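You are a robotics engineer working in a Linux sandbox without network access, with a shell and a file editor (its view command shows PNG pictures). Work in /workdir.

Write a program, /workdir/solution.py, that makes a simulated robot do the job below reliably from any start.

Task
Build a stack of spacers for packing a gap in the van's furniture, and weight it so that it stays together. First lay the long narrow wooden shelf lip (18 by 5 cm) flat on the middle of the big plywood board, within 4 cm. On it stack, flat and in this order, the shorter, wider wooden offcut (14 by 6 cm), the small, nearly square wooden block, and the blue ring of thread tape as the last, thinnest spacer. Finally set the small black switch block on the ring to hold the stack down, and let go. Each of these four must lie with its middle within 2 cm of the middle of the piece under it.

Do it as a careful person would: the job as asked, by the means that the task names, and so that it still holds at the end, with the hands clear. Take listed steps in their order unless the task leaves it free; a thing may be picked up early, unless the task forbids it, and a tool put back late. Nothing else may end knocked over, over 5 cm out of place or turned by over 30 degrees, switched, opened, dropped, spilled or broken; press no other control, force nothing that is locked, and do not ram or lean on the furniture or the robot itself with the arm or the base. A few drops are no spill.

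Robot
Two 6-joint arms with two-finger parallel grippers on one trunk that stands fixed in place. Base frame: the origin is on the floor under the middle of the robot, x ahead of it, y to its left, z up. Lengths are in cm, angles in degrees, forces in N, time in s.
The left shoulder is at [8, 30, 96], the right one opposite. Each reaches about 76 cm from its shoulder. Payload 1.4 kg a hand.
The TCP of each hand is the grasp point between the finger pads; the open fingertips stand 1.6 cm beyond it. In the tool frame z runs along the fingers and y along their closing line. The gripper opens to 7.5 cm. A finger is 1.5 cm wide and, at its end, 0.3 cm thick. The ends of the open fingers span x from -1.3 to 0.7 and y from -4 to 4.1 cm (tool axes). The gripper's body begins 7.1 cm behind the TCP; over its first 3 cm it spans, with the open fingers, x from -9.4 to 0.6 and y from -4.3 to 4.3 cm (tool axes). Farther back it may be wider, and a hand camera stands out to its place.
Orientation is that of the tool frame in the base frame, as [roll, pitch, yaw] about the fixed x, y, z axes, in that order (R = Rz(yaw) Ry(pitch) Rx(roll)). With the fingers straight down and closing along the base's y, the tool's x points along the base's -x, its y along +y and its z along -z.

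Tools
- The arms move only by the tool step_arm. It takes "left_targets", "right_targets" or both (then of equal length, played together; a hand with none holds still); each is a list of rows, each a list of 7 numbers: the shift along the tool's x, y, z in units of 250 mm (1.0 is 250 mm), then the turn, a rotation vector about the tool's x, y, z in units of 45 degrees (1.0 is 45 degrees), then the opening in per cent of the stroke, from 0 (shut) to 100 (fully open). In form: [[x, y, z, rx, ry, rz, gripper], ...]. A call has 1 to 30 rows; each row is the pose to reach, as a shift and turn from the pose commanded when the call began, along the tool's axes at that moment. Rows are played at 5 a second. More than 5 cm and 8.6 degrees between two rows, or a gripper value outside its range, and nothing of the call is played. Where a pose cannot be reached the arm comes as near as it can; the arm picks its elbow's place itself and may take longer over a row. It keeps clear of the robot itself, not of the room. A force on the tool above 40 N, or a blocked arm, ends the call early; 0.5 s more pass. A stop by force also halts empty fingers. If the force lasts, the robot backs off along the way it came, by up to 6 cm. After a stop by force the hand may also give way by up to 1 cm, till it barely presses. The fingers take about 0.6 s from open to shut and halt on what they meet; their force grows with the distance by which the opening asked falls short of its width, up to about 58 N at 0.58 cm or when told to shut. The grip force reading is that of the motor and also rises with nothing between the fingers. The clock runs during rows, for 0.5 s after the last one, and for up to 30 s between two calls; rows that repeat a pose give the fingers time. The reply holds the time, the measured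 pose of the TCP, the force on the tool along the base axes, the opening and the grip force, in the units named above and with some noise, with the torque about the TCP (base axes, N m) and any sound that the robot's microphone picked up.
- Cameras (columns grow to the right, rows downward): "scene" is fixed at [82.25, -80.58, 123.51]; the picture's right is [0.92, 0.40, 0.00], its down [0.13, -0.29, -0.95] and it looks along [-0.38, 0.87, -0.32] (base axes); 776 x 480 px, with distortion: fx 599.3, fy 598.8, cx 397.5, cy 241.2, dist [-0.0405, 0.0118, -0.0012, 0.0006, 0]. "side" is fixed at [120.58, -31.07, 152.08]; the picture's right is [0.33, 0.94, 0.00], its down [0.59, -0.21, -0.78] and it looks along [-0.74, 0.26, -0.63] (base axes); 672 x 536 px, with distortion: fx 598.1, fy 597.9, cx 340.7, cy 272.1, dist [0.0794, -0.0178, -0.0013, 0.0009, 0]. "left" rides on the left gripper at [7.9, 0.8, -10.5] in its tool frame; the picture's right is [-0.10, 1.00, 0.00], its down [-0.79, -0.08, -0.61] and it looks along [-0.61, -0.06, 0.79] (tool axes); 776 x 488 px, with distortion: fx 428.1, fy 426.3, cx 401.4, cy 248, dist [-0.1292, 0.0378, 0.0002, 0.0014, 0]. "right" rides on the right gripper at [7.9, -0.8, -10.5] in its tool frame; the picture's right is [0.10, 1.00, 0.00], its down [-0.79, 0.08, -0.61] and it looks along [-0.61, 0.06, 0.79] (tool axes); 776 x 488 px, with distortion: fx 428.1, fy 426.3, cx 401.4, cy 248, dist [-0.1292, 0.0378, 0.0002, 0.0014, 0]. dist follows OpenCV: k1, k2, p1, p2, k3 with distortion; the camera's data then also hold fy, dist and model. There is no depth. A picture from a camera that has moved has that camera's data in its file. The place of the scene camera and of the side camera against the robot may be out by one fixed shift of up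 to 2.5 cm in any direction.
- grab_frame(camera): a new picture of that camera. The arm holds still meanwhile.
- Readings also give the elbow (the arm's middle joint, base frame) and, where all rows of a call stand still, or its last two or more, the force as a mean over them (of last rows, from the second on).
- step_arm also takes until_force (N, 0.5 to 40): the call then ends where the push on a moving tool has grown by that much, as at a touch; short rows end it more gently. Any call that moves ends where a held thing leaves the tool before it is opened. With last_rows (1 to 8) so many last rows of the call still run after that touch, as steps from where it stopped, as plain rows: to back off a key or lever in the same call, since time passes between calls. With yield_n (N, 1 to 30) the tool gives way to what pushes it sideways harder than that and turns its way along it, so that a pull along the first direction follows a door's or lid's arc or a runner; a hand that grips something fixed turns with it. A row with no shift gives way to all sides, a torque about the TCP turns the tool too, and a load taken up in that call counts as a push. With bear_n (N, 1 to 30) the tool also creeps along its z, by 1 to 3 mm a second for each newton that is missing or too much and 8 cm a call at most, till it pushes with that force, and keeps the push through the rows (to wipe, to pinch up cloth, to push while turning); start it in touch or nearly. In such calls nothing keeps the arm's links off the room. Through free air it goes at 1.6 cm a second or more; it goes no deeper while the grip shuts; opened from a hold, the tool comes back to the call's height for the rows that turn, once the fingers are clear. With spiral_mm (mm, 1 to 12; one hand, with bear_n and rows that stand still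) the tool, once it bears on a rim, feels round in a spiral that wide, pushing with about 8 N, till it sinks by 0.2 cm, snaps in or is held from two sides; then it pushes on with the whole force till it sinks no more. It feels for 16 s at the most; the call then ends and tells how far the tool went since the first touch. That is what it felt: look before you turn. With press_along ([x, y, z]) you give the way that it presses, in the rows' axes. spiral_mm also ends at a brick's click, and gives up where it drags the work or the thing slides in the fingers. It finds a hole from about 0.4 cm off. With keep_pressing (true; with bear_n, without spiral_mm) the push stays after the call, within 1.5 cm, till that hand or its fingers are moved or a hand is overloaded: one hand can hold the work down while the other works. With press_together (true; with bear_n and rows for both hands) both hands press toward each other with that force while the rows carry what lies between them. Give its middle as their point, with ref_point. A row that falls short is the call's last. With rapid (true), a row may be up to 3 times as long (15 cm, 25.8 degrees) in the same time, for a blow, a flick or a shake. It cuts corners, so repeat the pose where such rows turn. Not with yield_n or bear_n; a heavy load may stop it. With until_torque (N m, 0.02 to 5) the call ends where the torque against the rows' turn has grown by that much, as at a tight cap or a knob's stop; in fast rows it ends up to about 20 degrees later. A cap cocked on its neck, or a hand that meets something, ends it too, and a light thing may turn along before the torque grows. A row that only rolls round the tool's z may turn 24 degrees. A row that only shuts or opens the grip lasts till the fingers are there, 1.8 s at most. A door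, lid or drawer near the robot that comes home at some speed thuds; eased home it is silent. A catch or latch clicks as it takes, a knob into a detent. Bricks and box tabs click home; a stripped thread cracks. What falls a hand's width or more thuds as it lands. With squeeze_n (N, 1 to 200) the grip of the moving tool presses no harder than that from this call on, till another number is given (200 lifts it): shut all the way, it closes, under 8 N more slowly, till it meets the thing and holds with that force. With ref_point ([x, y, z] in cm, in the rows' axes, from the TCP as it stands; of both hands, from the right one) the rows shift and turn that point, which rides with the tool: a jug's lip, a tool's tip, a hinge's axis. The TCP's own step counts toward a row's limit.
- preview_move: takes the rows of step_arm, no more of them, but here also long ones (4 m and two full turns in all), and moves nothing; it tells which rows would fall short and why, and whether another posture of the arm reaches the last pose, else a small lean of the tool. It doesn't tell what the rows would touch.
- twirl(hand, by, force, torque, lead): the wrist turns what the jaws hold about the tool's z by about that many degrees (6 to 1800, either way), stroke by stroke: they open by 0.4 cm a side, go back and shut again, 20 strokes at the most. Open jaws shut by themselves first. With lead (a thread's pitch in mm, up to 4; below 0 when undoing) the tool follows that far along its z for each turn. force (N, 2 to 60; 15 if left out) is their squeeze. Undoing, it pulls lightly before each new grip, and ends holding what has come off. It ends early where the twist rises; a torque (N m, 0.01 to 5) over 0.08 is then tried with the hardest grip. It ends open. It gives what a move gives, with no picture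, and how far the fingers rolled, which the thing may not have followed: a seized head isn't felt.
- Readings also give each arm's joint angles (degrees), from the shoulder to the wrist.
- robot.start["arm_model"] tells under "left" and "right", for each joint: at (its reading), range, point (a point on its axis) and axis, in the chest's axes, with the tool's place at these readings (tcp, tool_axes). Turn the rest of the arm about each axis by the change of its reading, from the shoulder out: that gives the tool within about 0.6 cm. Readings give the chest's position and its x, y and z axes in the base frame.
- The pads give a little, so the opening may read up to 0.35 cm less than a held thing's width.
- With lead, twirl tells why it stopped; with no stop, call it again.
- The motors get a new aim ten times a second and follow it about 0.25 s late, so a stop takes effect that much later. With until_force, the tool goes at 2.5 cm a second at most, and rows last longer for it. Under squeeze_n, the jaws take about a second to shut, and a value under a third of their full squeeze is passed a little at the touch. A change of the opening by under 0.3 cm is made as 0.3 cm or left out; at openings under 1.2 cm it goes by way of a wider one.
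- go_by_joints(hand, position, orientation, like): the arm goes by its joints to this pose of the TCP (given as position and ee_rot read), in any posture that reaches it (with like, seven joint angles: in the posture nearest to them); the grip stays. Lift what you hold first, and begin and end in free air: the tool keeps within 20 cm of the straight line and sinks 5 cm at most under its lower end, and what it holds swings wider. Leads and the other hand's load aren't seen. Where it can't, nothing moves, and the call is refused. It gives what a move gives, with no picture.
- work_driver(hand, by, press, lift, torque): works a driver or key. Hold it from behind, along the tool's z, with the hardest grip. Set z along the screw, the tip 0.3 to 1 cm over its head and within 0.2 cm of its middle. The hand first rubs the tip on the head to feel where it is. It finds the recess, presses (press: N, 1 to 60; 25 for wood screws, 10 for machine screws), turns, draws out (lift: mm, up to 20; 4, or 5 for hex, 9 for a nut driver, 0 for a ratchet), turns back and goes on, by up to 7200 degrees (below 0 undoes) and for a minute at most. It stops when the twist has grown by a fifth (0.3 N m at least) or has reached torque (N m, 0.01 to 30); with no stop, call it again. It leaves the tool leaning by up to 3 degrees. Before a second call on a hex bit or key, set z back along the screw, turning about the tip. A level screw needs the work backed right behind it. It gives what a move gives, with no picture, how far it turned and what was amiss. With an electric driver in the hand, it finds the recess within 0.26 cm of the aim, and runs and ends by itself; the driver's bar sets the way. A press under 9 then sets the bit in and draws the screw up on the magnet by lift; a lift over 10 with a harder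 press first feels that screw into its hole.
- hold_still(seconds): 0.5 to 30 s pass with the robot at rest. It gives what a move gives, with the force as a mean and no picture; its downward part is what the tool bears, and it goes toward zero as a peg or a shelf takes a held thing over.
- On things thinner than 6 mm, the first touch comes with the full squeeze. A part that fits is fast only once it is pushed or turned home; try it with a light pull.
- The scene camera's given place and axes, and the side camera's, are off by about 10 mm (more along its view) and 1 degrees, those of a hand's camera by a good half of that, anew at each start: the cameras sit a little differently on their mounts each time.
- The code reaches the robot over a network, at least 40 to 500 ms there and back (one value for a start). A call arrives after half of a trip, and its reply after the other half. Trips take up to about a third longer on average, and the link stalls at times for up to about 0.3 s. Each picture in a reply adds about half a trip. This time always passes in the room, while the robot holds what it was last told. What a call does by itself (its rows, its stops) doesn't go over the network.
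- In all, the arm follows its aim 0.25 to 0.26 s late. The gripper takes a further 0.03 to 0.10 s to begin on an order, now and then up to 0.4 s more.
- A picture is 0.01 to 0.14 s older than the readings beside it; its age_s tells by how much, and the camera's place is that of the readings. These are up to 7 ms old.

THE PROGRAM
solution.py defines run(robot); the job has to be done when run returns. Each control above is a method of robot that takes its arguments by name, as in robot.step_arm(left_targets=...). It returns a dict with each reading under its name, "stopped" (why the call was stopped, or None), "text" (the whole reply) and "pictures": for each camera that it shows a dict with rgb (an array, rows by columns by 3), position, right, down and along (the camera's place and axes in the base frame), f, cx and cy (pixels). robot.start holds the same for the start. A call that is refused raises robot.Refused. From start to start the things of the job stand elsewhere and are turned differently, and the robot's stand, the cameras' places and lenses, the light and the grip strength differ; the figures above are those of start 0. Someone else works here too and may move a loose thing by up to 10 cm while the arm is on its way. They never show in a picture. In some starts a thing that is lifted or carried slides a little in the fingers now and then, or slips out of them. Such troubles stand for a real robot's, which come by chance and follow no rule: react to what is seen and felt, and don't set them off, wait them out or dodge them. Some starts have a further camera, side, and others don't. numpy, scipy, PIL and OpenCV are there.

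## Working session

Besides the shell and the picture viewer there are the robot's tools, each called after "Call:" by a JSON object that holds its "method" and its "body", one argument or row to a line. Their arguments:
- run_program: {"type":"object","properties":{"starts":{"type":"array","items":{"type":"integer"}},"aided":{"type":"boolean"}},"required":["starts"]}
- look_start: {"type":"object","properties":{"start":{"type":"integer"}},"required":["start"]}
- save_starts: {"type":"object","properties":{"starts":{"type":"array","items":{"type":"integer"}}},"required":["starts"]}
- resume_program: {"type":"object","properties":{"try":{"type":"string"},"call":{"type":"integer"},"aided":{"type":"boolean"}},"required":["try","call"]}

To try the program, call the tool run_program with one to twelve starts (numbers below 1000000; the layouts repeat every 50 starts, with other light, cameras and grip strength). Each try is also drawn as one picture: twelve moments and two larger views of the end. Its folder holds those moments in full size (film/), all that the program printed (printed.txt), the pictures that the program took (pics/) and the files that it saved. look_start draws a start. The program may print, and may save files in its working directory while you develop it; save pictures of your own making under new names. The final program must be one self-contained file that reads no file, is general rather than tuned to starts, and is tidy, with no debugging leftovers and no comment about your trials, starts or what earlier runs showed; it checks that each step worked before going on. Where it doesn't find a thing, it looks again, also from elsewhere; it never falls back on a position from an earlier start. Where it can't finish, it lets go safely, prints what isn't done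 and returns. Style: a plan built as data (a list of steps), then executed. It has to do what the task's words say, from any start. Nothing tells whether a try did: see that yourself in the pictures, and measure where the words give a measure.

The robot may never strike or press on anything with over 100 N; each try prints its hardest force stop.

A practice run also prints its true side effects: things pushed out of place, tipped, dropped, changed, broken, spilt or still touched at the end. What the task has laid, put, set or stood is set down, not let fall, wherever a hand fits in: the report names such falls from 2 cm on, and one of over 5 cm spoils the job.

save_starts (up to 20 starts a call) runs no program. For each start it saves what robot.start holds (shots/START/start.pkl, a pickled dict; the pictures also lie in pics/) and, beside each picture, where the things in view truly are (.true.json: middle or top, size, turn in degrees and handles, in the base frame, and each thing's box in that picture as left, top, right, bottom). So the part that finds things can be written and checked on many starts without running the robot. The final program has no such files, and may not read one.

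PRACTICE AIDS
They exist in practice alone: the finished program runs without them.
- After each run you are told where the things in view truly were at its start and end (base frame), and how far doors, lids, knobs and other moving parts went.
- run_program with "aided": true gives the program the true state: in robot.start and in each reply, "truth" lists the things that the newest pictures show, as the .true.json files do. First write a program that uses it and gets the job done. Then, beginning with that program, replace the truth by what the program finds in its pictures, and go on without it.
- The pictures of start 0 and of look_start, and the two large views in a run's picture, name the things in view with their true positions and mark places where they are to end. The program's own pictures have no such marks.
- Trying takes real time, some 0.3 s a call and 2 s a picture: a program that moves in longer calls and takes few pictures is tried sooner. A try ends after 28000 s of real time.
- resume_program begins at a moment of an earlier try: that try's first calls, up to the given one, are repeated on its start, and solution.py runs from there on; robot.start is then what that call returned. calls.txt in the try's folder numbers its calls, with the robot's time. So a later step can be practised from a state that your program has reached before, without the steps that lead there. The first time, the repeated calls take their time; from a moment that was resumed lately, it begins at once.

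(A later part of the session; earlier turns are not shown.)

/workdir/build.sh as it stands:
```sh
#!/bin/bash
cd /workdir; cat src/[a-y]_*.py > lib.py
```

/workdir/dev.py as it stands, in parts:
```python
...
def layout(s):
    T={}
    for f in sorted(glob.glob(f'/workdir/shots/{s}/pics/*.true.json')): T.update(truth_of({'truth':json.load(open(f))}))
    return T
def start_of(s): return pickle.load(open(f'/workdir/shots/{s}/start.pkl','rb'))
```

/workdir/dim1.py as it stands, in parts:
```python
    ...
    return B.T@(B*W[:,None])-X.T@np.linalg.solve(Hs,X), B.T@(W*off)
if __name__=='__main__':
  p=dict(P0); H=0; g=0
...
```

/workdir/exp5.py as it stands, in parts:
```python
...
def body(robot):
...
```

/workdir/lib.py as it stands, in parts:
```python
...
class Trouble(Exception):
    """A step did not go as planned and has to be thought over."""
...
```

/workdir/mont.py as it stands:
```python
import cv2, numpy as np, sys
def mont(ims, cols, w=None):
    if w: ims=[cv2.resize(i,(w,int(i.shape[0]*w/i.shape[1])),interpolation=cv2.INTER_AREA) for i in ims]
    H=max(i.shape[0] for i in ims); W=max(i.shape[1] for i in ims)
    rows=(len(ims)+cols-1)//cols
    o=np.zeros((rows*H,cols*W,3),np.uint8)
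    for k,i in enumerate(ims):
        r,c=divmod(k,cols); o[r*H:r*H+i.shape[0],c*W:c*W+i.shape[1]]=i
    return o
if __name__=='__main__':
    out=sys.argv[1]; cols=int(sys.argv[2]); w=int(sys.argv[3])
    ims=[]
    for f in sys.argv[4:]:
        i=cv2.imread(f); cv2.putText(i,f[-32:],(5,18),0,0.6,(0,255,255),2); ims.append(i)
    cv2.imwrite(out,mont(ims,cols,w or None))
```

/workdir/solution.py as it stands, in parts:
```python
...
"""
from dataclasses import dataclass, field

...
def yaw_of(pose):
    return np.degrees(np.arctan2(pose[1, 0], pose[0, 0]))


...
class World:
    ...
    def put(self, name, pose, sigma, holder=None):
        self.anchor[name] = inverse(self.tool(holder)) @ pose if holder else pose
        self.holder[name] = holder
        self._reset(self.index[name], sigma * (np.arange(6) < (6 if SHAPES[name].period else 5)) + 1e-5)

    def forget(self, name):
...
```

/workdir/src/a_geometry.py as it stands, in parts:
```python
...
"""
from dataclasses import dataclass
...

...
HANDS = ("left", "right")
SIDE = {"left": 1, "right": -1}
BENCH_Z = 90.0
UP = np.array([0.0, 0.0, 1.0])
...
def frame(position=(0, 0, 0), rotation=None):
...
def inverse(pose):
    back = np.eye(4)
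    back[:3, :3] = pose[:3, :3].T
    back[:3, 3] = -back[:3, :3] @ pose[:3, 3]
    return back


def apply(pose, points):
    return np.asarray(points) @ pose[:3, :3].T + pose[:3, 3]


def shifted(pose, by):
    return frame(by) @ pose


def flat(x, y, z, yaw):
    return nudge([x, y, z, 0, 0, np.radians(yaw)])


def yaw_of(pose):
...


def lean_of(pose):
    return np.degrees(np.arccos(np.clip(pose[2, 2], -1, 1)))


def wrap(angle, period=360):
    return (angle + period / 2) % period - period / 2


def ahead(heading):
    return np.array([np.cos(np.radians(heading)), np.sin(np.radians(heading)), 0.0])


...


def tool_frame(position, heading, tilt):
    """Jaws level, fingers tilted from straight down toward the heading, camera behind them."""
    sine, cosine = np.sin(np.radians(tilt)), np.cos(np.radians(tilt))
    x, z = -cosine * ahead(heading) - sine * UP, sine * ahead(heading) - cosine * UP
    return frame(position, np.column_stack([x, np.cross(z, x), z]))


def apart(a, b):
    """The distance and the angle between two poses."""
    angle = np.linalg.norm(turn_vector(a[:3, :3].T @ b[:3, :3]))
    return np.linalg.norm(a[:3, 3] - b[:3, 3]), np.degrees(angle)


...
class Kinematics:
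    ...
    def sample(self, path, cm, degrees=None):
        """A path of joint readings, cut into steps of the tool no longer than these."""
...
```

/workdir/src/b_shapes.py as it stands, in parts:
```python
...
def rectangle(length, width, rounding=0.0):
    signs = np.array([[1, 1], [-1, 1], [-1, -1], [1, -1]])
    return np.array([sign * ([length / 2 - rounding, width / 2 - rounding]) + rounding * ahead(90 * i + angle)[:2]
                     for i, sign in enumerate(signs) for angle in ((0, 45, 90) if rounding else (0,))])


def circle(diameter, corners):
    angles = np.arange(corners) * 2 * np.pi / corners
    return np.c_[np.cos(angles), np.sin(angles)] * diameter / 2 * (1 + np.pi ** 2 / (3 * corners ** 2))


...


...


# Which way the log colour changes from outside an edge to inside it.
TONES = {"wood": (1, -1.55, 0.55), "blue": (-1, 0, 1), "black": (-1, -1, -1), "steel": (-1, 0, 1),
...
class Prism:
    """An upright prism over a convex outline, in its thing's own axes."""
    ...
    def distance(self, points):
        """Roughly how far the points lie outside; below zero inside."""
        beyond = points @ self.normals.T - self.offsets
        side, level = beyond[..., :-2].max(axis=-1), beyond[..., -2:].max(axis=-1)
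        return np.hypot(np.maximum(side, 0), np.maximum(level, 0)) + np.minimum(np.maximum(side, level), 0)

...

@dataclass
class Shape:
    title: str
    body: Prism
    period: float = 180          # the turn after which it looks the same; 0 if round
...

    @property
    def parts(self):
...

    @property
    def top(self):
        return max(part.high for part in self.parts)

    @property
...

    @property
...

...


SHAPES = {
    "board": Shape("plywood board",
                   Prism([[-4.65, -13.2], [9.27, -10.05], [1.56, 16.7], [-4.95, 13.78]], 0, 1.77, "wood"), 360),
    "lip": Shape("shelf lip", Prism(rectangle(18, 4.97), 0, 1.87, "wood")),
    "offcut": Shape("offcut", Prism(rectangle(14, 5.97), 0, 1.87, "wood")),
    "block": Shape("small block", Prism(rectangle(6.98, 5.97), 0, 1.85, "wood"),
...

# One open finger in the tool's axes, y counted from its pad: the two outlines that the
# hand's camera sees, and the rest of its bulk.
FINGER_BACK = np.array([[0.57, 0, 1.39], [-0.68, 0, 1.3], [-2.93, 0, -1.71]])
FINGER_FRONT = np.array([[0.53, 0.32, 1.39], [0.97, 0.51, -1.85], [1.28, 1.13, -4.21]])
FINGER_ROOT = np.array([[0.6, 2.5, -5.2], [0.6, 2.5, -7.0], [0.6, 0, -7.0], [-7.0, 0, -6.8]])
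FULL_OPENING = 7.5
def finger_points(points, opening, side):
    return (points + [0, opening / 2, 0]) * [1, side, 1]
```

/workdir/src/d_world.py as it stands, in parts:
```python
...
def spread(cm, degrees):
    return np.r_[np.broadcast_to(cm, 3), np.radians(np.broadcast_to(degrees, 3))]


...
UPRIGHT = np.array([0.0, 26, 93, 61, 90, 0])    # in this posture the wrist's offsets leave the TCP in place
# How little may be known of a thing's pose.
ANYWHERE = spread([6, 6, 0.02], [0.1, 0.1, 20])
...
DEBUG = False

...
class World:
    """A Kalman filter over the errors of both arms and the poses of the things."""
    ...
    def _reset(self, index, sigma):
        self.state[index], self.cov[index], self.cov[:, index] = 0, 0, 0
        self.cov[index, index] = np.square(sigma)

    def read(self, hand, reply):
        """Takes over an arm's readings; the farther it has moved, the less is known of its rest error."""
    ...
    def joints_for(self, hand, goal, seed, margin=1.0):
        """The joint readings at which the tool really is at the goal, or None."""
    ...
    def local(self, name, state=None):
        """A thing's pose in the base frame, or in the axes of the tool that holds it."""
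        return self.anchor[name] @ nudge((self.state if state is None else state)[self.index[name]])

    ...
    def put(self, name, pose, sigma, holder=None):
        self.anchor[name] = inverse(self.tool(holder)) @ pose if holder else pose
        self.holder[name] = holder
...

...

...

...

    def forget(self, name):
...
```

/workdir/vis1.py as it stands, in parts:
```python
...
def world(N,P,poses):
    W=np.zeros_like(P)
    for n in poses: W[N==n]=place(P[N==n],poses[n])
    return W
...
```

```bash
cd /workdir && python3 - <<'E'
s=open('src/b_shapes.py').read()
a=s.index('@dataclass\nclass Shape'); b=s.index('# One open finger')
s=s[:a]+'''@dataclass
class Shape:
    title: str
    body: Prism
    period: float = 180          # the turn after which it looks the same; 0 if round
    fittings: tuple = ()
    pins: float = 0              # how far thin parts stand out of its top
    squeeze: float = 58

    @property
    def parts(self):
        return [self.body, *self.fittings]

    @property
    def top(self):
        return max(part.high for part in self.parts)

    @property
    def bulk(self):
        return Prism(self.body.outline, 0, self.top + self.pins, self.body.tone)

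    def span(self, direction):
        return float(np.ptp(self.body.outline @ direction[:2]))


SHAPES = {
    "board": Shape("plywood board",
                   Prism([[-4.65, -13.2], [9.27, -10.05], [1.56, 16.7], [-4.95, 13.78]], 0, 1.77, "wood"), 360),
    "lip": Shape("shelf lip", Prism(rectangle(18, 4.97), 0, 1.87, "wood")),
    "offcut": Shape("offcut", Prism(rectangle(14, 5.97), 0, 1.87, "wood")),
    "block": Shape("small block", Prism(rectangle(6.98, 5.97), 0, 1.85, "wood"),
                   fittings=(Prism(circle(2.36, 16), 2.73, 2.84, "steel"),), squeeze=35),
    "ring": Shape("tape ring", Prism(circle(5.39, 32), 0, 1.49, "blue"), 0, squeeze=15),
    "switch": Shape("switch block", Prism(rectangle(5.46, 3.98, 0.33), 0.03, 2.9, "black"), pins=1.1, squeeze=25),
}

'''+s[b:]
open('src/b_shapes.py','w').write(s)

s=open('src/d_world.py').read()
s=s.replace('''        self._reset(self.index[name], sigma * (np.arange(6) < (6 if SHAPES[name].period else 5)) + 1e-5)
''','''        self._reset(self.index[name], np.full(6, 1e-5))
        self.loosen(name, sigma)

    def loosen(self, name, sigma):
        """Lets a thing have moved by about sigma: in its own axes, or in the tool's if it is held."""
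        way = np.eye(6)
        if self.holder[name]:
            tool = inverse(self.local(name))
            way[:3, :3] = way[3:, 3:] = tool[:3, :3]
            way[:3, 3:] = np.cross(tool[:3, 3], tool[:3, :3].T).T
        way[5] *= SHAPES[name].period > 0
        self.cov[np.ix_(self.index[name], self.index[name])] += way @ np.diag(sigma ** 2) @ way.T

    def held_by(self, hand):
        return next((name for name, holder in self.holder.items() if holder == hand), None)

    def middle(self, name):
        """The middle of a thing's top, where the next piece is to lie."""
        return apply(self.pose(name), [*centroid(SHAPES[name].body.outline), SHAPES[name].top])
''')
s=s.replace('''ANYWHERE = spread([6, 6, 0.02], [0.1, 0.1, 20])
''','''ANYWHERE = spread([6, 6, 0.02], [0.1, 0.1, 20])
LAID = spread([0.25, 0.25, 0.02], [0.1, 0.1, 2])
NUDGED = spread([0.8, 0.8, 0], [0, 0, 7])
TIPPED = spread([0.4, 0.4, 0.35], [8, 8, 4])
GRIPPED = spread([0.2, 0.12, 0.2], [1.2, 1.5, 1.2])
CREPT = spread([0.04, 0.01, 0.04], [0.1, 0.4, 0.1])
SLID = spread([0.7, 0.03, 0.7], [0.5, 9, 0.5])
''')
open('src/d_world.py','w').write(s)
s=open('src/b_shapes.py').read()
s=s.replace('''# Which way the log colour''','''def centroid(outline):
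    moments = cv2.moments(outline.astype(np.float32))
    return np.array([moments["m10"], moments["m01"]]) / moments["m00"]


def dotted(line, step):
    """Points along a line of corners, no more than step apart."""
    line = np.array(line, float)
    return np.vstack([np.linspace(a, b, int(np.linalg.norm(b - a) / step) + 1, endpoint=False)
                      for a, b in zip(line, line[1:])] + [line[-1]])


# Which way the log colour''')
s=s.replace('''    def span(self''','''    @property
    def rim(self):
        """Points round its underside."""
        return dotted([[x, y, 0] for x, y in [*self.body.outline, self.body.outline[0]]], 1.0)

    def span(self''')
open('src/b_shapes.py','w').write(s)
s=open('src/a_geometry.py').read()
s=s.replace("from dataclasses import dataclass, field","from dataclasses import dataclass\nfrom itertools import product")
s=s.replace('''def tool_frame(''','''def bearing(vector):
    return np.degrees(np.arctan2(vector[1], vector[0]))


def tool_frame(''')
s=s.replace("    return np.degrees(np.arctan2(pose[1, 0], pose[0, 0]))","    return bearing(pose[:, 0])")
open('src/a_geometry.py','w').write(s)
E
cat > src/g_room.py <<'E'


# ---------------------------------------------------------------- room to move

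FINGER_BULK = np.vstack([dotted(line, 0.6) for line in (
    [[0.5, 0, 1.6], [0.97, 0, -1.85], [1.28, 0, -4.2], [0.6, 0, -7]],
    [[0.5, 0.32, 1.6], *FINGER_FRONT[1:], *FINGER_ROOT[:2]],
    [[-0.7, 0, 1.5], FINGER_BACK[2], FINGER_ROOT[3]],
    [[-0.7, 0.32, 1.5], [-2.9, 0.6, -1.7], [-5, 2.5, -7]])])
# Balls round the gripper's body, its camera and the wrist: x, y, z and radius.
HAND_BULK = np.array([[x, y, -8.5, 2.0] for x in (-7.9, -5.5, -3, -0.8) for y in (-4.5, -1.5, 1.5, 4.5)]
                     + [[8.57, 0.8, -11.37, 2.45], [5.5, 0.4, -11.5, 2.3], [0, 0, -12.5, 3.8],
                        [0, 0, -16.6, 4.8], [0, 0, -22, 4.8]])
LEAST_ROOM, TRAVEL_ROOM = 0.15, 1.6
LEAST_BEND = 27      # the elbow's reading, some way short of the stretched arm


class Room:
    """Tells where a hand can be, given the bench and the things that are known."""

    def __init__(self, world, hand, opening=None, without=None):
        self.world, self.hand, self.kinematics = world, hand, world.kinematics[hand]
        self.shoulder = self.kinematics.points[0]
        opening = world.opening[hand] if opening is None else opening
        fingers = np.vstack([finger_points(FINGER_BULK, opening, side) for side in (1, -1)])
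        self.balls = np.vstack([np.c_[fingers, np.zeros(len(fingers))], HAND_BULK * [1, SIDE[hand], 1, 1]])
        self.obstacles = [(frame([-world.bench_edge - 50, 0, 0]), Prism(rectangle(100, 240), 0, BENCH_Z, "wood"))]
        self.obstacles += [(inverse(world.pose(name)), SHAPES[name].bulk)
                           for name in world.anchor if name != without and not world.holder[name]]

    def _distances(self, points):
        return np.min([prism.distance(apply(back, points)) for back, prism in self.obstacles], axis=0)

    def of_hand(self, tool):
        return (self._distances(apply(tool, self.balls[:, :3])) - self.balls[:, 3]).min()

    def of_thing(self, name, pose):
        rim = SHAPES[name].rim
        return self._distances(apply(pose, np.vstack([rim, rim[::3] * 0.4, rim + SHAPES[name].top * UP]))).min()

    def at(self, tool):
        """The room round the hand and what it holds."""
        load = self.world.held_by(self.hand)
        return min(self.of_hand(tool), self.of_thing(load, tool @ self.world.local(load)) if load else np.inf)

    def outward(self, point):
        """The heading from the shoulder to a point."""
        return bearing(np.asarray(point)[:2] - self.shoulder[:2])

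    def posture(self, tool, bend=LEAST_BEND):
        """The joints for a pose that is well within reach, or None."""
        wrist = apply(tool, [0, 0, -16.65])
        if np.linalg.norm(wrist - self.kinematics.points[1]) > 60:
            return None
        seed = UPRIGHT + [-SIDE[self.hand] * self.outward(wrist), 0, 0, -30, 0, 0]
        joints = self.world.joints_for(self.hand, tool, seed, margin=3)
        return joints if joints is not None and joints[2] >= bend else None

    def _raised(self, joints, z):
        """The same tool pose at a greater height, drawn in as far as the arm needs."""
        tool = self.world.tool(self.hand, joints=joints)
        if tool[2, 3] >= z:
            return joints
        for inward in (0, 2, 4, 7, 10, 14):
            raised = self.posture(shifted(tool, (z - tool[2, 3]) * UP - inward * ahead(self.outward(tool[:3, 3]))))
            if raised is not None:
                return raised
        return joints

    def is_free(self, path, wanted=TRAVEL_ROOM):
        """Whether the room along a path is as wanted, or near its ends as much as these allow."""
        tools = np.array([self.world.tool(self.hand, joints=joints) for joints in self.kinematics.sample(path, 1.0)])
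        rooms = np.array([self.at(tool) for tool in tools])
        allowed = [rooms[end] + 0.25 * np.linalg.norm(tools[:, :3, 3] - tools[end, :3, 3], axis=1) for end in (0, -1)]
        return (rooms > np.minimum(np.minimum(*allowed), wanted) - 0.15).all()

    def route(self, goal, lift=0.0):
        """Joint readings that lead to the goal over whatever is in the way."""
        start = self.world.joints[self.hand]
        heights = sorted(self.world.tool(self.hand, joints=joints)[2, 3] for joints in (start, goal))
        for z in [heights[0] + lift, *(heights[1] + rise for rise in (0, 2, 4, 7, 11, 16))]:
            path = [self._raised(start, z), self._raised(goal, z), goal]
            if z >= heights[0] + lift and self.is_free([start, *path]):
                return path
        raise Trouble(f"the {self.hand} arm has no free way")

    def way_out(self, length=4.5):
        """The pose a short, straight way off that takes the hand most surely clear."""
        tool, best = self.world.tool(self.hand), None
        back = -ahead(bearing(tool[:, 2] - tool[:, 0]))
        for rank, slope in enumerate((None, 60, 90, 20, 0)):
            way = -tool[:3, 2] if slope is None else back * np.cos(np.radians(slope)) + UP * np.sin(np.radians(slope))
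            if self.world.joints_for(self.hand, shifted(tool, length * way), self.world.joints[self.hand]) is not None:
                rooms = [self.at(shifted(tool, share * length * way)) for share in np.linspace(0.15, 1, 7)]
                score = 3 * min(min(rooms), 0.3) + min(rooms[-1], 1.0) - 0.1 * rank
                if best is None or score > best[0]:
                    best = score, shifted(tool, length * way)
        return tool if best is None else best[1]
E
cat > src/h_plan.py <<'E'


# ---------------------------------------------------------------- choosing grips and places

TILTS = (28, 34, 39, 43, 46, 49, 52, 55, 58, 62, 68, 74)
SLANTS = (0, 12, -12, 24, -24, 36, -36, 48, -48, 60, -60)     # of the fingers' heading against the arm's
HOVER = 1.8


@dataclass
class Grip:
    hand: str
    tool: np.ndarray     # the tool's pose in the thing's axes
    cost: float


@dataclass
class Spot:
    """Where a piece's middle is to come to lie, and on what; None is the bench."""
    point: np.ndarray
    under: str = None
    cost: float = 0.0


def grip_frame(shape, direction, short, tilt):
    """The tool with its tips just over the thing's underside, so far short of its middle."""
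    sine, cosine = np.sin(np.radians(tilt)), np.cos(np.radians(tilt))
    tips = 0.3 if shape.body.high < 2.5 else 0.8
    position = UP * (tips + 0.5 * sine + 1.6 * cosine) - ahead(direction) * (1.6 * sine - 0.5 * cosine - 0.3 + short)
    return tool_frame(position, direction, tilt)


def strain(joints):
    """The cost of an arm that is nearly stretched, or of a wrist that is bent far sideways."""
    return max(0, 52 - joints[2]) / 12 + ((joints[4] - 90) / 45) ** 2


def grips(world, name, pose):
    """The ways to take hold of a thing that lies in this pose, each still to be checked."""
    shape, found = SHAPES[name], []
    for hand in HANDS:
        outward = bearing(pose[:3, 3] - world.kinematics[hand].points[0]) - yaw_of(pose)
        for direction in (0, 90, 180, 270) if shape.period else [outward + slant for slant in SLANTS[:7]]:
            width, length = shape.span(ahead(direction + 90)), shape.span(ahead(direction))
            if width < FULL_OPENING - 0.4 and abs(wrap(direction - outward)) < 100:
                shorts = np.arange(0, length / 2 - 1.2, max(length / 8, 1.0) - 0.01) if shape.body.tone == "wood" else [0]
                found += [Grip(hand, grip_frame(shape, direction, short, tilt),
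                               abs(tilt - 42) / 25 + 2 * (tilt > 60) + 4 * short / length + 3 * (width > 6.5))
                          for short, tilt in product(shorts, TILTS)]
    return sorted(found, key=lambda grip: grip.cost)


def awkwardness(world, name, pose, under):
    """The cost of a piece that overhangs what is under it, or that crowds the things on the bench."""
    rim, cost = apply(pose, SHAPES[name].rim), 0.0
    if under:
        points = apply(inverse(world.pose(under)), rim) * [1, 1, 0] + 0.5 * UP
        cost += 1.5 * (SHAPES[under].body.distance(points) > 0.6).mean()
    elif rim[:, 0].min() < world.bench_edge + 2:
        return np.inf
    for other in set(world.anchor) - {name, under, "board" if under else None}:
        if not world.holder[other] and world.pose(other)[2, 3] < BENCH_Z + 1:
            points = apply(inverse(world.pose(other)), rim) * [1, 1, 0] + 0.5 * UP
            cost += 0.8 * max(0, 2.5 - SHAPES[other].body.distance(points).min())
    return cost


def best_goal(world, name, hand, tool, spots, limit=np.inf):
    """For a piece that is held with the tool so: the cheapest pose on one of the spots, and its cost."""
    room, best = Room(world, hand, without=name, opening=FULL_OPENING), (None, limit)
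    for spot, slant in product(spots, SLANTS):
        if spot.cost + (slant / 75) ** 2 >= best[1]:
            continue
        goal = flat(*spot.point, room.outward(spot.point) + slant - bearing(tool[:, 2] - tool[:, 0]))
        cost = spot.cost + awkwardness(world, name, goal, spot.under)
        if cost >= best[1] or room.of_hand(goal @ tool) < LEAST_ROOM or room.of_thing(name, shifted(goal, UP)) < 0.8:
            continue
        joints = room.posture(shifted(goal @ tool, HOVER * UP))
        if joints is not None and cost + strain(joints) < best[1]:
            best = goal, cost + strain(joints)
    return best


def best_grip(world, name, spots):
    """The cheapest grip with which a thing can be both taken and laid on one of the spots, or None."""
    pose, best = world.pose(name), (None, np.inf)
    rooms = {hand: Room(world, hand, opening=FULL_OPENING) for hand in HANDS}
    for grip in grips(world, name, pose):
        if grip.cost >= best[1]:
            break
        room, tool = rooms[grip.hand], pose @ grip.tool
        if min(room.of_hand(tool @ frame([0, 0, -back])) for back in (0, 1.5, 3, 5)) < LEAST_ROOM:
            continue
        joints = room.posture(tool)
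        if joints is not None:
            cost = grip.cost + strain(joints)
            goal, more = best_goal(world, name, grip.hand, grip.tool, spots, best[1] - cost)
            if goal is not None:
                best = grip, cost + more
    return best[0]


def spots_on(world, under, slack):
    """The middle of a thing's top, and points up to slack nearer to the robot for a reach that is too long."""
    middle = world.middle(under)
    return [Spot(middle - nearer * ahead(bearing(middle)), under, 0.5 * nearer) for nearer in np.unique([0, slack / 2, slack])]


def spots_on_bench(world, name):
    """Free places along the bench's front, where a piece is easy to take again."""
    x, y = world.bench_edge + 4 + SHAPES[name].span(ahead(0)) / 2, world.pose(name)[1, 3]
    return [Spot(np.array([x, across, BENCH_Z]), None, abs(across - y) / 30 + abs(across) / 30) for across in range(-32, 33, 4)]
E
./build.sh; cat > plan1.py <<'E'
from dev import *
def setup(s):
    w=World(start_of(s)); T=layout(s)
    for n in T: w.put(n,T[n],LAID)
    w.bench_edge=T['ring'][0,3]-6.5
    return w,T
def describe(w,n,g):
    t=w.pose(n)@g.tool; return f"{g.hand[0]} hd{bearing(t[:,2]):4.0f} t{180-lean_of(t):.0f} s{np.linalg.norm(g.tool[:2,3]):.0f}"
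if __name__=='__main__':
  for s in map(int,sys.argv[1:]):
    w,T=setup(s); under='board'; line=f"{s:2d} x0 {T['ring'][0,3]:.0f},{T['ring'][1,3]:2.0f}"; t0=time.time()
    for n in ('lip','offcut','block','ring','switch'):
        spots=spots_on(w,under,2.2 if n=='lip' else 0); g=best_grip(w,n,spots)
        if g is None:
            line+=f' | {n} NONE'; w.put(n,flat(*spots[-1].point,-40),LAID)
        else:
            goal,c=best_goal(w,n,g.hand,g.tool,spots); j=Room(w,g.hand).posture(goal@g.tool)
            line+=f" | {describe(w,n,g)}>{bearing((goal@g.tool)[:,2]):3.0f} J{j[2]:.0f}"+(f' n{np.linalg.norm(goal[:3,3]-w.middle(under)):.0f}' if n=='lip' else ''); w.put(n,goal,LAID)
        under=n
    print(line,f'{time.time()-t0:.0f}s',flush=True)
E
export OMP_NUM_THREADS=1; (python3 plan1.py $(seq 0 19) > /tmp/p1.txt &  python3 plan1.py $(seq 20 39) > /tmp/p2.txt; wait); cat /tmp/p1.txt /tmp/p2.txt
```

```text
 0 x0 53,-5 | l hd  36 t52 s7>-31 J59 n0 | r hd  -0 t52 s2>  9 J57 | r hd  90 t49 s3> 21 J48 | r hd  28 t58 s1> 21 J54 | r hd  -0 t58 s1> 21 J48 7s
 1 x0 48, 0 | l hd  38 t39 s7>-42 J60 n0 | r hd  -0 t49 s1> 27 J56 | r hd  90 t49 s1> 27 J51 | r hd  36 t55 s1> 27 J60 | l hd  -0 t58 s1>-30 J54 6s
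 2 x0 43, 0 | l hd  17 t46 s1>-56 J60 n0 | r hd  -0 t43 s0> 30 J64 | r hd  90 t43 s0> 30 J59 | r hd  39 t46 s1> 30 J59 | l hd  -0 t52 s1>-32 J61 2s
 3 x0 48, 0 | l hd  45 t39 s7>-42 J59 n0 | r hd  -0 t49 s1> 27 J56 | r hd  90 t49 s1> 27 J51 | r hd  36 t55 s1> 27 J60 | l hd  -0 t58 s1>-30 J54 6s
 4 x0 48, 0 | l hd -10 t49 s1>-30 J52 n0 | r hd  -0 t49 s1> 27 J56 | r hd  90 t49 s1> 27 J51 | r hd  36 t55 s1> 27 J60 | l hd  -0 t58 s1>-30 J54 6s
 5 x0 48, 0 | l hd -10 t55 s1>-54 J58 n0 | r hd  -0 t49 s1> 27 J56 | r hd  90 t49 s1> 27 J51 | r hd  36 t55 s1> 27 J60 | l hd  -0 t58 s1>-30 J54 5s
 6 x0 53, 5 | lip NONE | r hd  -0 t52 s4> 42 J54 | l hd   0 t55 s1>-25 J58 | l hd -28 t58 s1>-25 J58 | l hd  -0 t58 s1>-25 J53 5s
 7 x0 53, 0 | lip NONE | r hd  -0 t49 s4> 38 J58 | r hd  90 t49 s3> 26 J47 | r hd  33 t58 s1> 26 J54 | r hd  -0 t58 s1> 26 J48 5s
 8 x0 53,-5 | r hd  47 t55 s5> 57 J57 n0 | r hd  -0 t55 s1>  9 J55 | r hd  90 t49 s3> 21 J48 | r hd  28 t58 s1> 21 J54 | r hd  -0 t58 s1> 21 J48 7s
 9 x0 48, 0 | l hd -13 t52 s1>-54 J50 n0 | r hd  -0 t49 s1> 27 J56 | r hd  90 t49 s1> 27 J51 | r hd  36 t55 s1> 27 J60 | l hd  -0 t58 s1>-30 J54 6s
10 x0 53, 5 | l hd -41 t46 s5>-24 J57 n0 | r hd  -0 t52 s6> 29 J55 | l hd  -0 t58 s1>-24 J54 | l hd -28 t58 s1>-24 J46 | l hd  -0 t58 s1>-24 J39 7s
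11 x0 48, 0 | lip NONE | r hd  -0 t46 s1> 40 J57 | r hd  90 t49 s1> 40 J60 | r hd  36 t52 s1> 28 J62 | l hd   0 t55 s1>-31 J56 3s
12 x0 53, 5 | l hd -53 t55 s1>-24 J54 n0 | r hd  -0 t55 s6> 17 J59 | l hd  -0 t58 s1>-24 J54 | l hd -28 t58 s1>-24 J46 | l hd  -0 t58 s1>-24 J39 7s
13 x0 48, 0 | l hd  73 t46 s1>-30 J41 n0 | r hd  -0 t49 s1> 27 J56 | r hd  90 t49 s1> 27 J51 | r hd  36 t55 s1> 27 J60 | l hd  -0 t58 s1>-30 J54 6s
14 x0 48, 5 | l hd  50 t46 s1>-50 J48 n0 | r hd  -0 t52 s2> 31 J60 | l hd -90 t46 s2>-26 J59 | l hd -31 t52 s1>-26 J56 | l hd   0 t55 s1>-26 J59 6s
15 x0 43, 0 | l hd -68 t46 s1>-56 J60 n0 | r hd  -0 t43 s0> 30 J64 | r hd  90 t43 s0> 30 J59 | r hd  39 t46 s1> 30 J59 | l hd  -0 t52 s1>-32 J61 2s
16 x0 43,-5 | l hd -69 t46 s3>-60 J55 n0 | r hd  -0 t43 s0> 25 J73 | r hd  90 t39 s0> 25 J60 | r hd  34 t43 s0> 25 J62 | r hd  -0 t46 s1> 25 J64 2s
17 x0 48, 0 | lip NONE | r hd  -0 t46 s1> 40 J57 | r hd  90 t49 s1> 40 J60 | r hd  36 t52 s1> 28 J62 | l hd   0 t55 s1>-31 J57 3s
18 x0 48, 0 | l hd   0 t55 s1>-54 J58 n0 | r hd  -0 t49 s1> 27 J56 | r hd  90 t49 s1> 27 J51 | r hd  36 t55 s1> 27 J60 | l hd  -0 t58 s1>-30 J54 5s
19 x0 48, 0 | l hd  17 t55 s1>-54 J58 n0 | r hd  -0 t49 s1> 27 J56 | r hd  90 t49 s1> 27 J51 | r hd  36 t55 s1> 27 J60 | l hd  -0 t58 s1>-30 J54 5s
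20 x0 53, 0 | lip NONE | r hd  -0 t52 s2> 38 J57 | r hd  90 t49 s3> 26 J47 | r hd  33 t58 s1> 26 J54 | r hd  -0 t58 s1> 26 J48 5s
21 x0 43, 5 | l hd  20 t43 s0>-52 J66 n0 | r hd  -0 t46 s1> 34 J58 | l hd -90 t43 s0>-28 J63 | l hd -34 t46 s1>-28 J63 | l hd  -0 t46 s1>-28 J57 1s
22 x0 48,-5 | l hd  27 t55 s3>-57 J54 n0 | r hd  -0 t46 s1> 23 J60 | r hd  90 t46 s1> 23 J55 | r hd  31 t52 s1> 23 J63 | r hd  -0 t52 s1> 23 J57 5s
23 x0 48, 0 | l hd  44 t55 s1>-54 J58 n0 | r hd  -0 t49 s1> 27 J56 | r hd  90 t49 s1> 27 J51 | r hd  36 t55 s1> 27 J60 | l hd  -0 t58 s1>-30 J54 6s
24 x0 48, 0 | l hd  60 t39 s7>-42 J60 n0 | r hd  -0 t49 s1> 27 J56 | r hd  90 t49 s1> 27 J51 | r hd  36 t55 s1> 27 J60 | l hd  -0 t58 s1>-30 J54 6s
25 x0 48, 0 | l hd -58 t49 s1>-30 J52 n0 | r hd  -0 t49 s1> 27 J56 | r hd  90 t49 s1> 27 J51 | r hd  36 t55 s1> 27 J60 | l hd  -0 t58 s1>-30 J54 5s
26 x0 53, 5 | l hd -54 t49 s5>-12 J61 n0 | r hd  -0 t52 s6> 29 J55 | l hd  -0 t58 s1>-24 J54 | l hd -28 t58 s1>-24 J46 | l hd  -0 t58 s1>-24 J39 6s
27 x0 43, 0 | l hd  31 t46 s1>-56 J60 n0 | r hd  -0 t43 s0> 29 J63 | r hd  90 t43 s0> 29 J59 | r hd  39 t46 s1> 29 J59 | l hd  -0 t52 s1>-32 J61 3s
28 x0 48, 0 | lip NONE | r hd  -0 t46 s1> 40 J57 | r hd  90 t49 s1> 40 J60 | r hd  36 t52 s1> 28 J62 | l hd   0 t55 s1>-31 J57 3s
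29 x0 53,-5 | l hd -18 t52 s7>-31 J59 n0 | r hd  -0 t55 s1>  9 J55 | r hd  90 t49 s3> 21 J48 | r hd  28 t58 s1> 21 J54 | r hd  -0 t58 s1> 21 J48 7s
30 x0 43,-5 | l hd  78 t46 s3>-60 J55 n0 | r hd  -0 t43 s0> 25 J73 | r hd  90 t39 s0> 25 J60 | r hd  34 t43 s0> 25 J62 | r hd  -0 t46 s1> 25 J64 2s
31 x0 48, 0 | l hd -62 t49 s1>-30 J52 n0 | r hd  -0 t49 s1> 27 J56 | r hd  90 t49 s1> 27 J51 | r hd  36 t55 s1> 27 J60 | l hd  -0 t58 s1>-30 J54 6s
32 x0 48,-5 | l hd  72 t39 s7>-46 J50 n1 | r hd  -0 t46 s1> -0 J57 | r hd  90 t46 s1> 12 J58 | r hd  31 t49 s1> 24 J60 | r hd  -0 t52 s1> 24 J62 4s
33 x0 48,-5 | l hd  39 t46 s7>-57 J54 n0 | r hd  -0 t46 s1> 23 J60 | r hd  90 t46 s1> 23 J55 | r hd  31 t52 s1> 23 J63 | r hd  -0 t52 s1> 23 J57 5s
34 x0 43, 0 | l hd  39 t46 s1>-56 J60 n0 | r hd  -0 t43 s0> 29 J64 | r hd  90 t43 s0> 29 J59 | r hd  39 t46 s1> 29 J59 | l hd  -0 t52 s1>-32 J61 2s
35 x0 53,-5 | l hd -35 t52 s7>-31 J59 n0 | r hd  -0 t55 s1>  9 J55 | r hd  90 t49 s3> 21 J48 | r hd  28 t58 s1> 21 J54 | r hd  -0 t58 s1> 21 J48 7s
36 x0 53, 5 | l hd  -2 t55 s1>-24 J54 n0 | r hd  -0 t52 s6> 29 J55 | l hd  -0 t58 s1>-24 J54 | l hd -28 t58 s1>-24 J46 | l hd  -0 t58 s1>-24 J39 7s
37 x0 48, 5 | l hd  39 t46 s1>-50 J48 n0 | r hd  -0 t52 s2> 31 J60 | l hd -90 t46 s2>-26 J59 | l hd -31 t52 s1>-26 J56 | l hd   0 t55 s1>-26 J59 6s
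38 x0 48, 5 | l hd -64 t46 s1>-50 J48 n0 | r hd  -0 t49 s2> 31 J52 | l hd -90 t46 s2>-26 J59 | l hd -31 t52 s1>-26 J56 | l hd   0 t55 s1>-26 J59 6s
39 x0 43,-5 | l hd  -2 t49 s1>-60 J52 n0 | r hd  -0 t43 s0> 25 J73 | r hd  90 t39 s0> 25 J60 | r hd  34 t43 s0> 25 J62 | r hd  -0 t46 s1> 25 J64 1s
```

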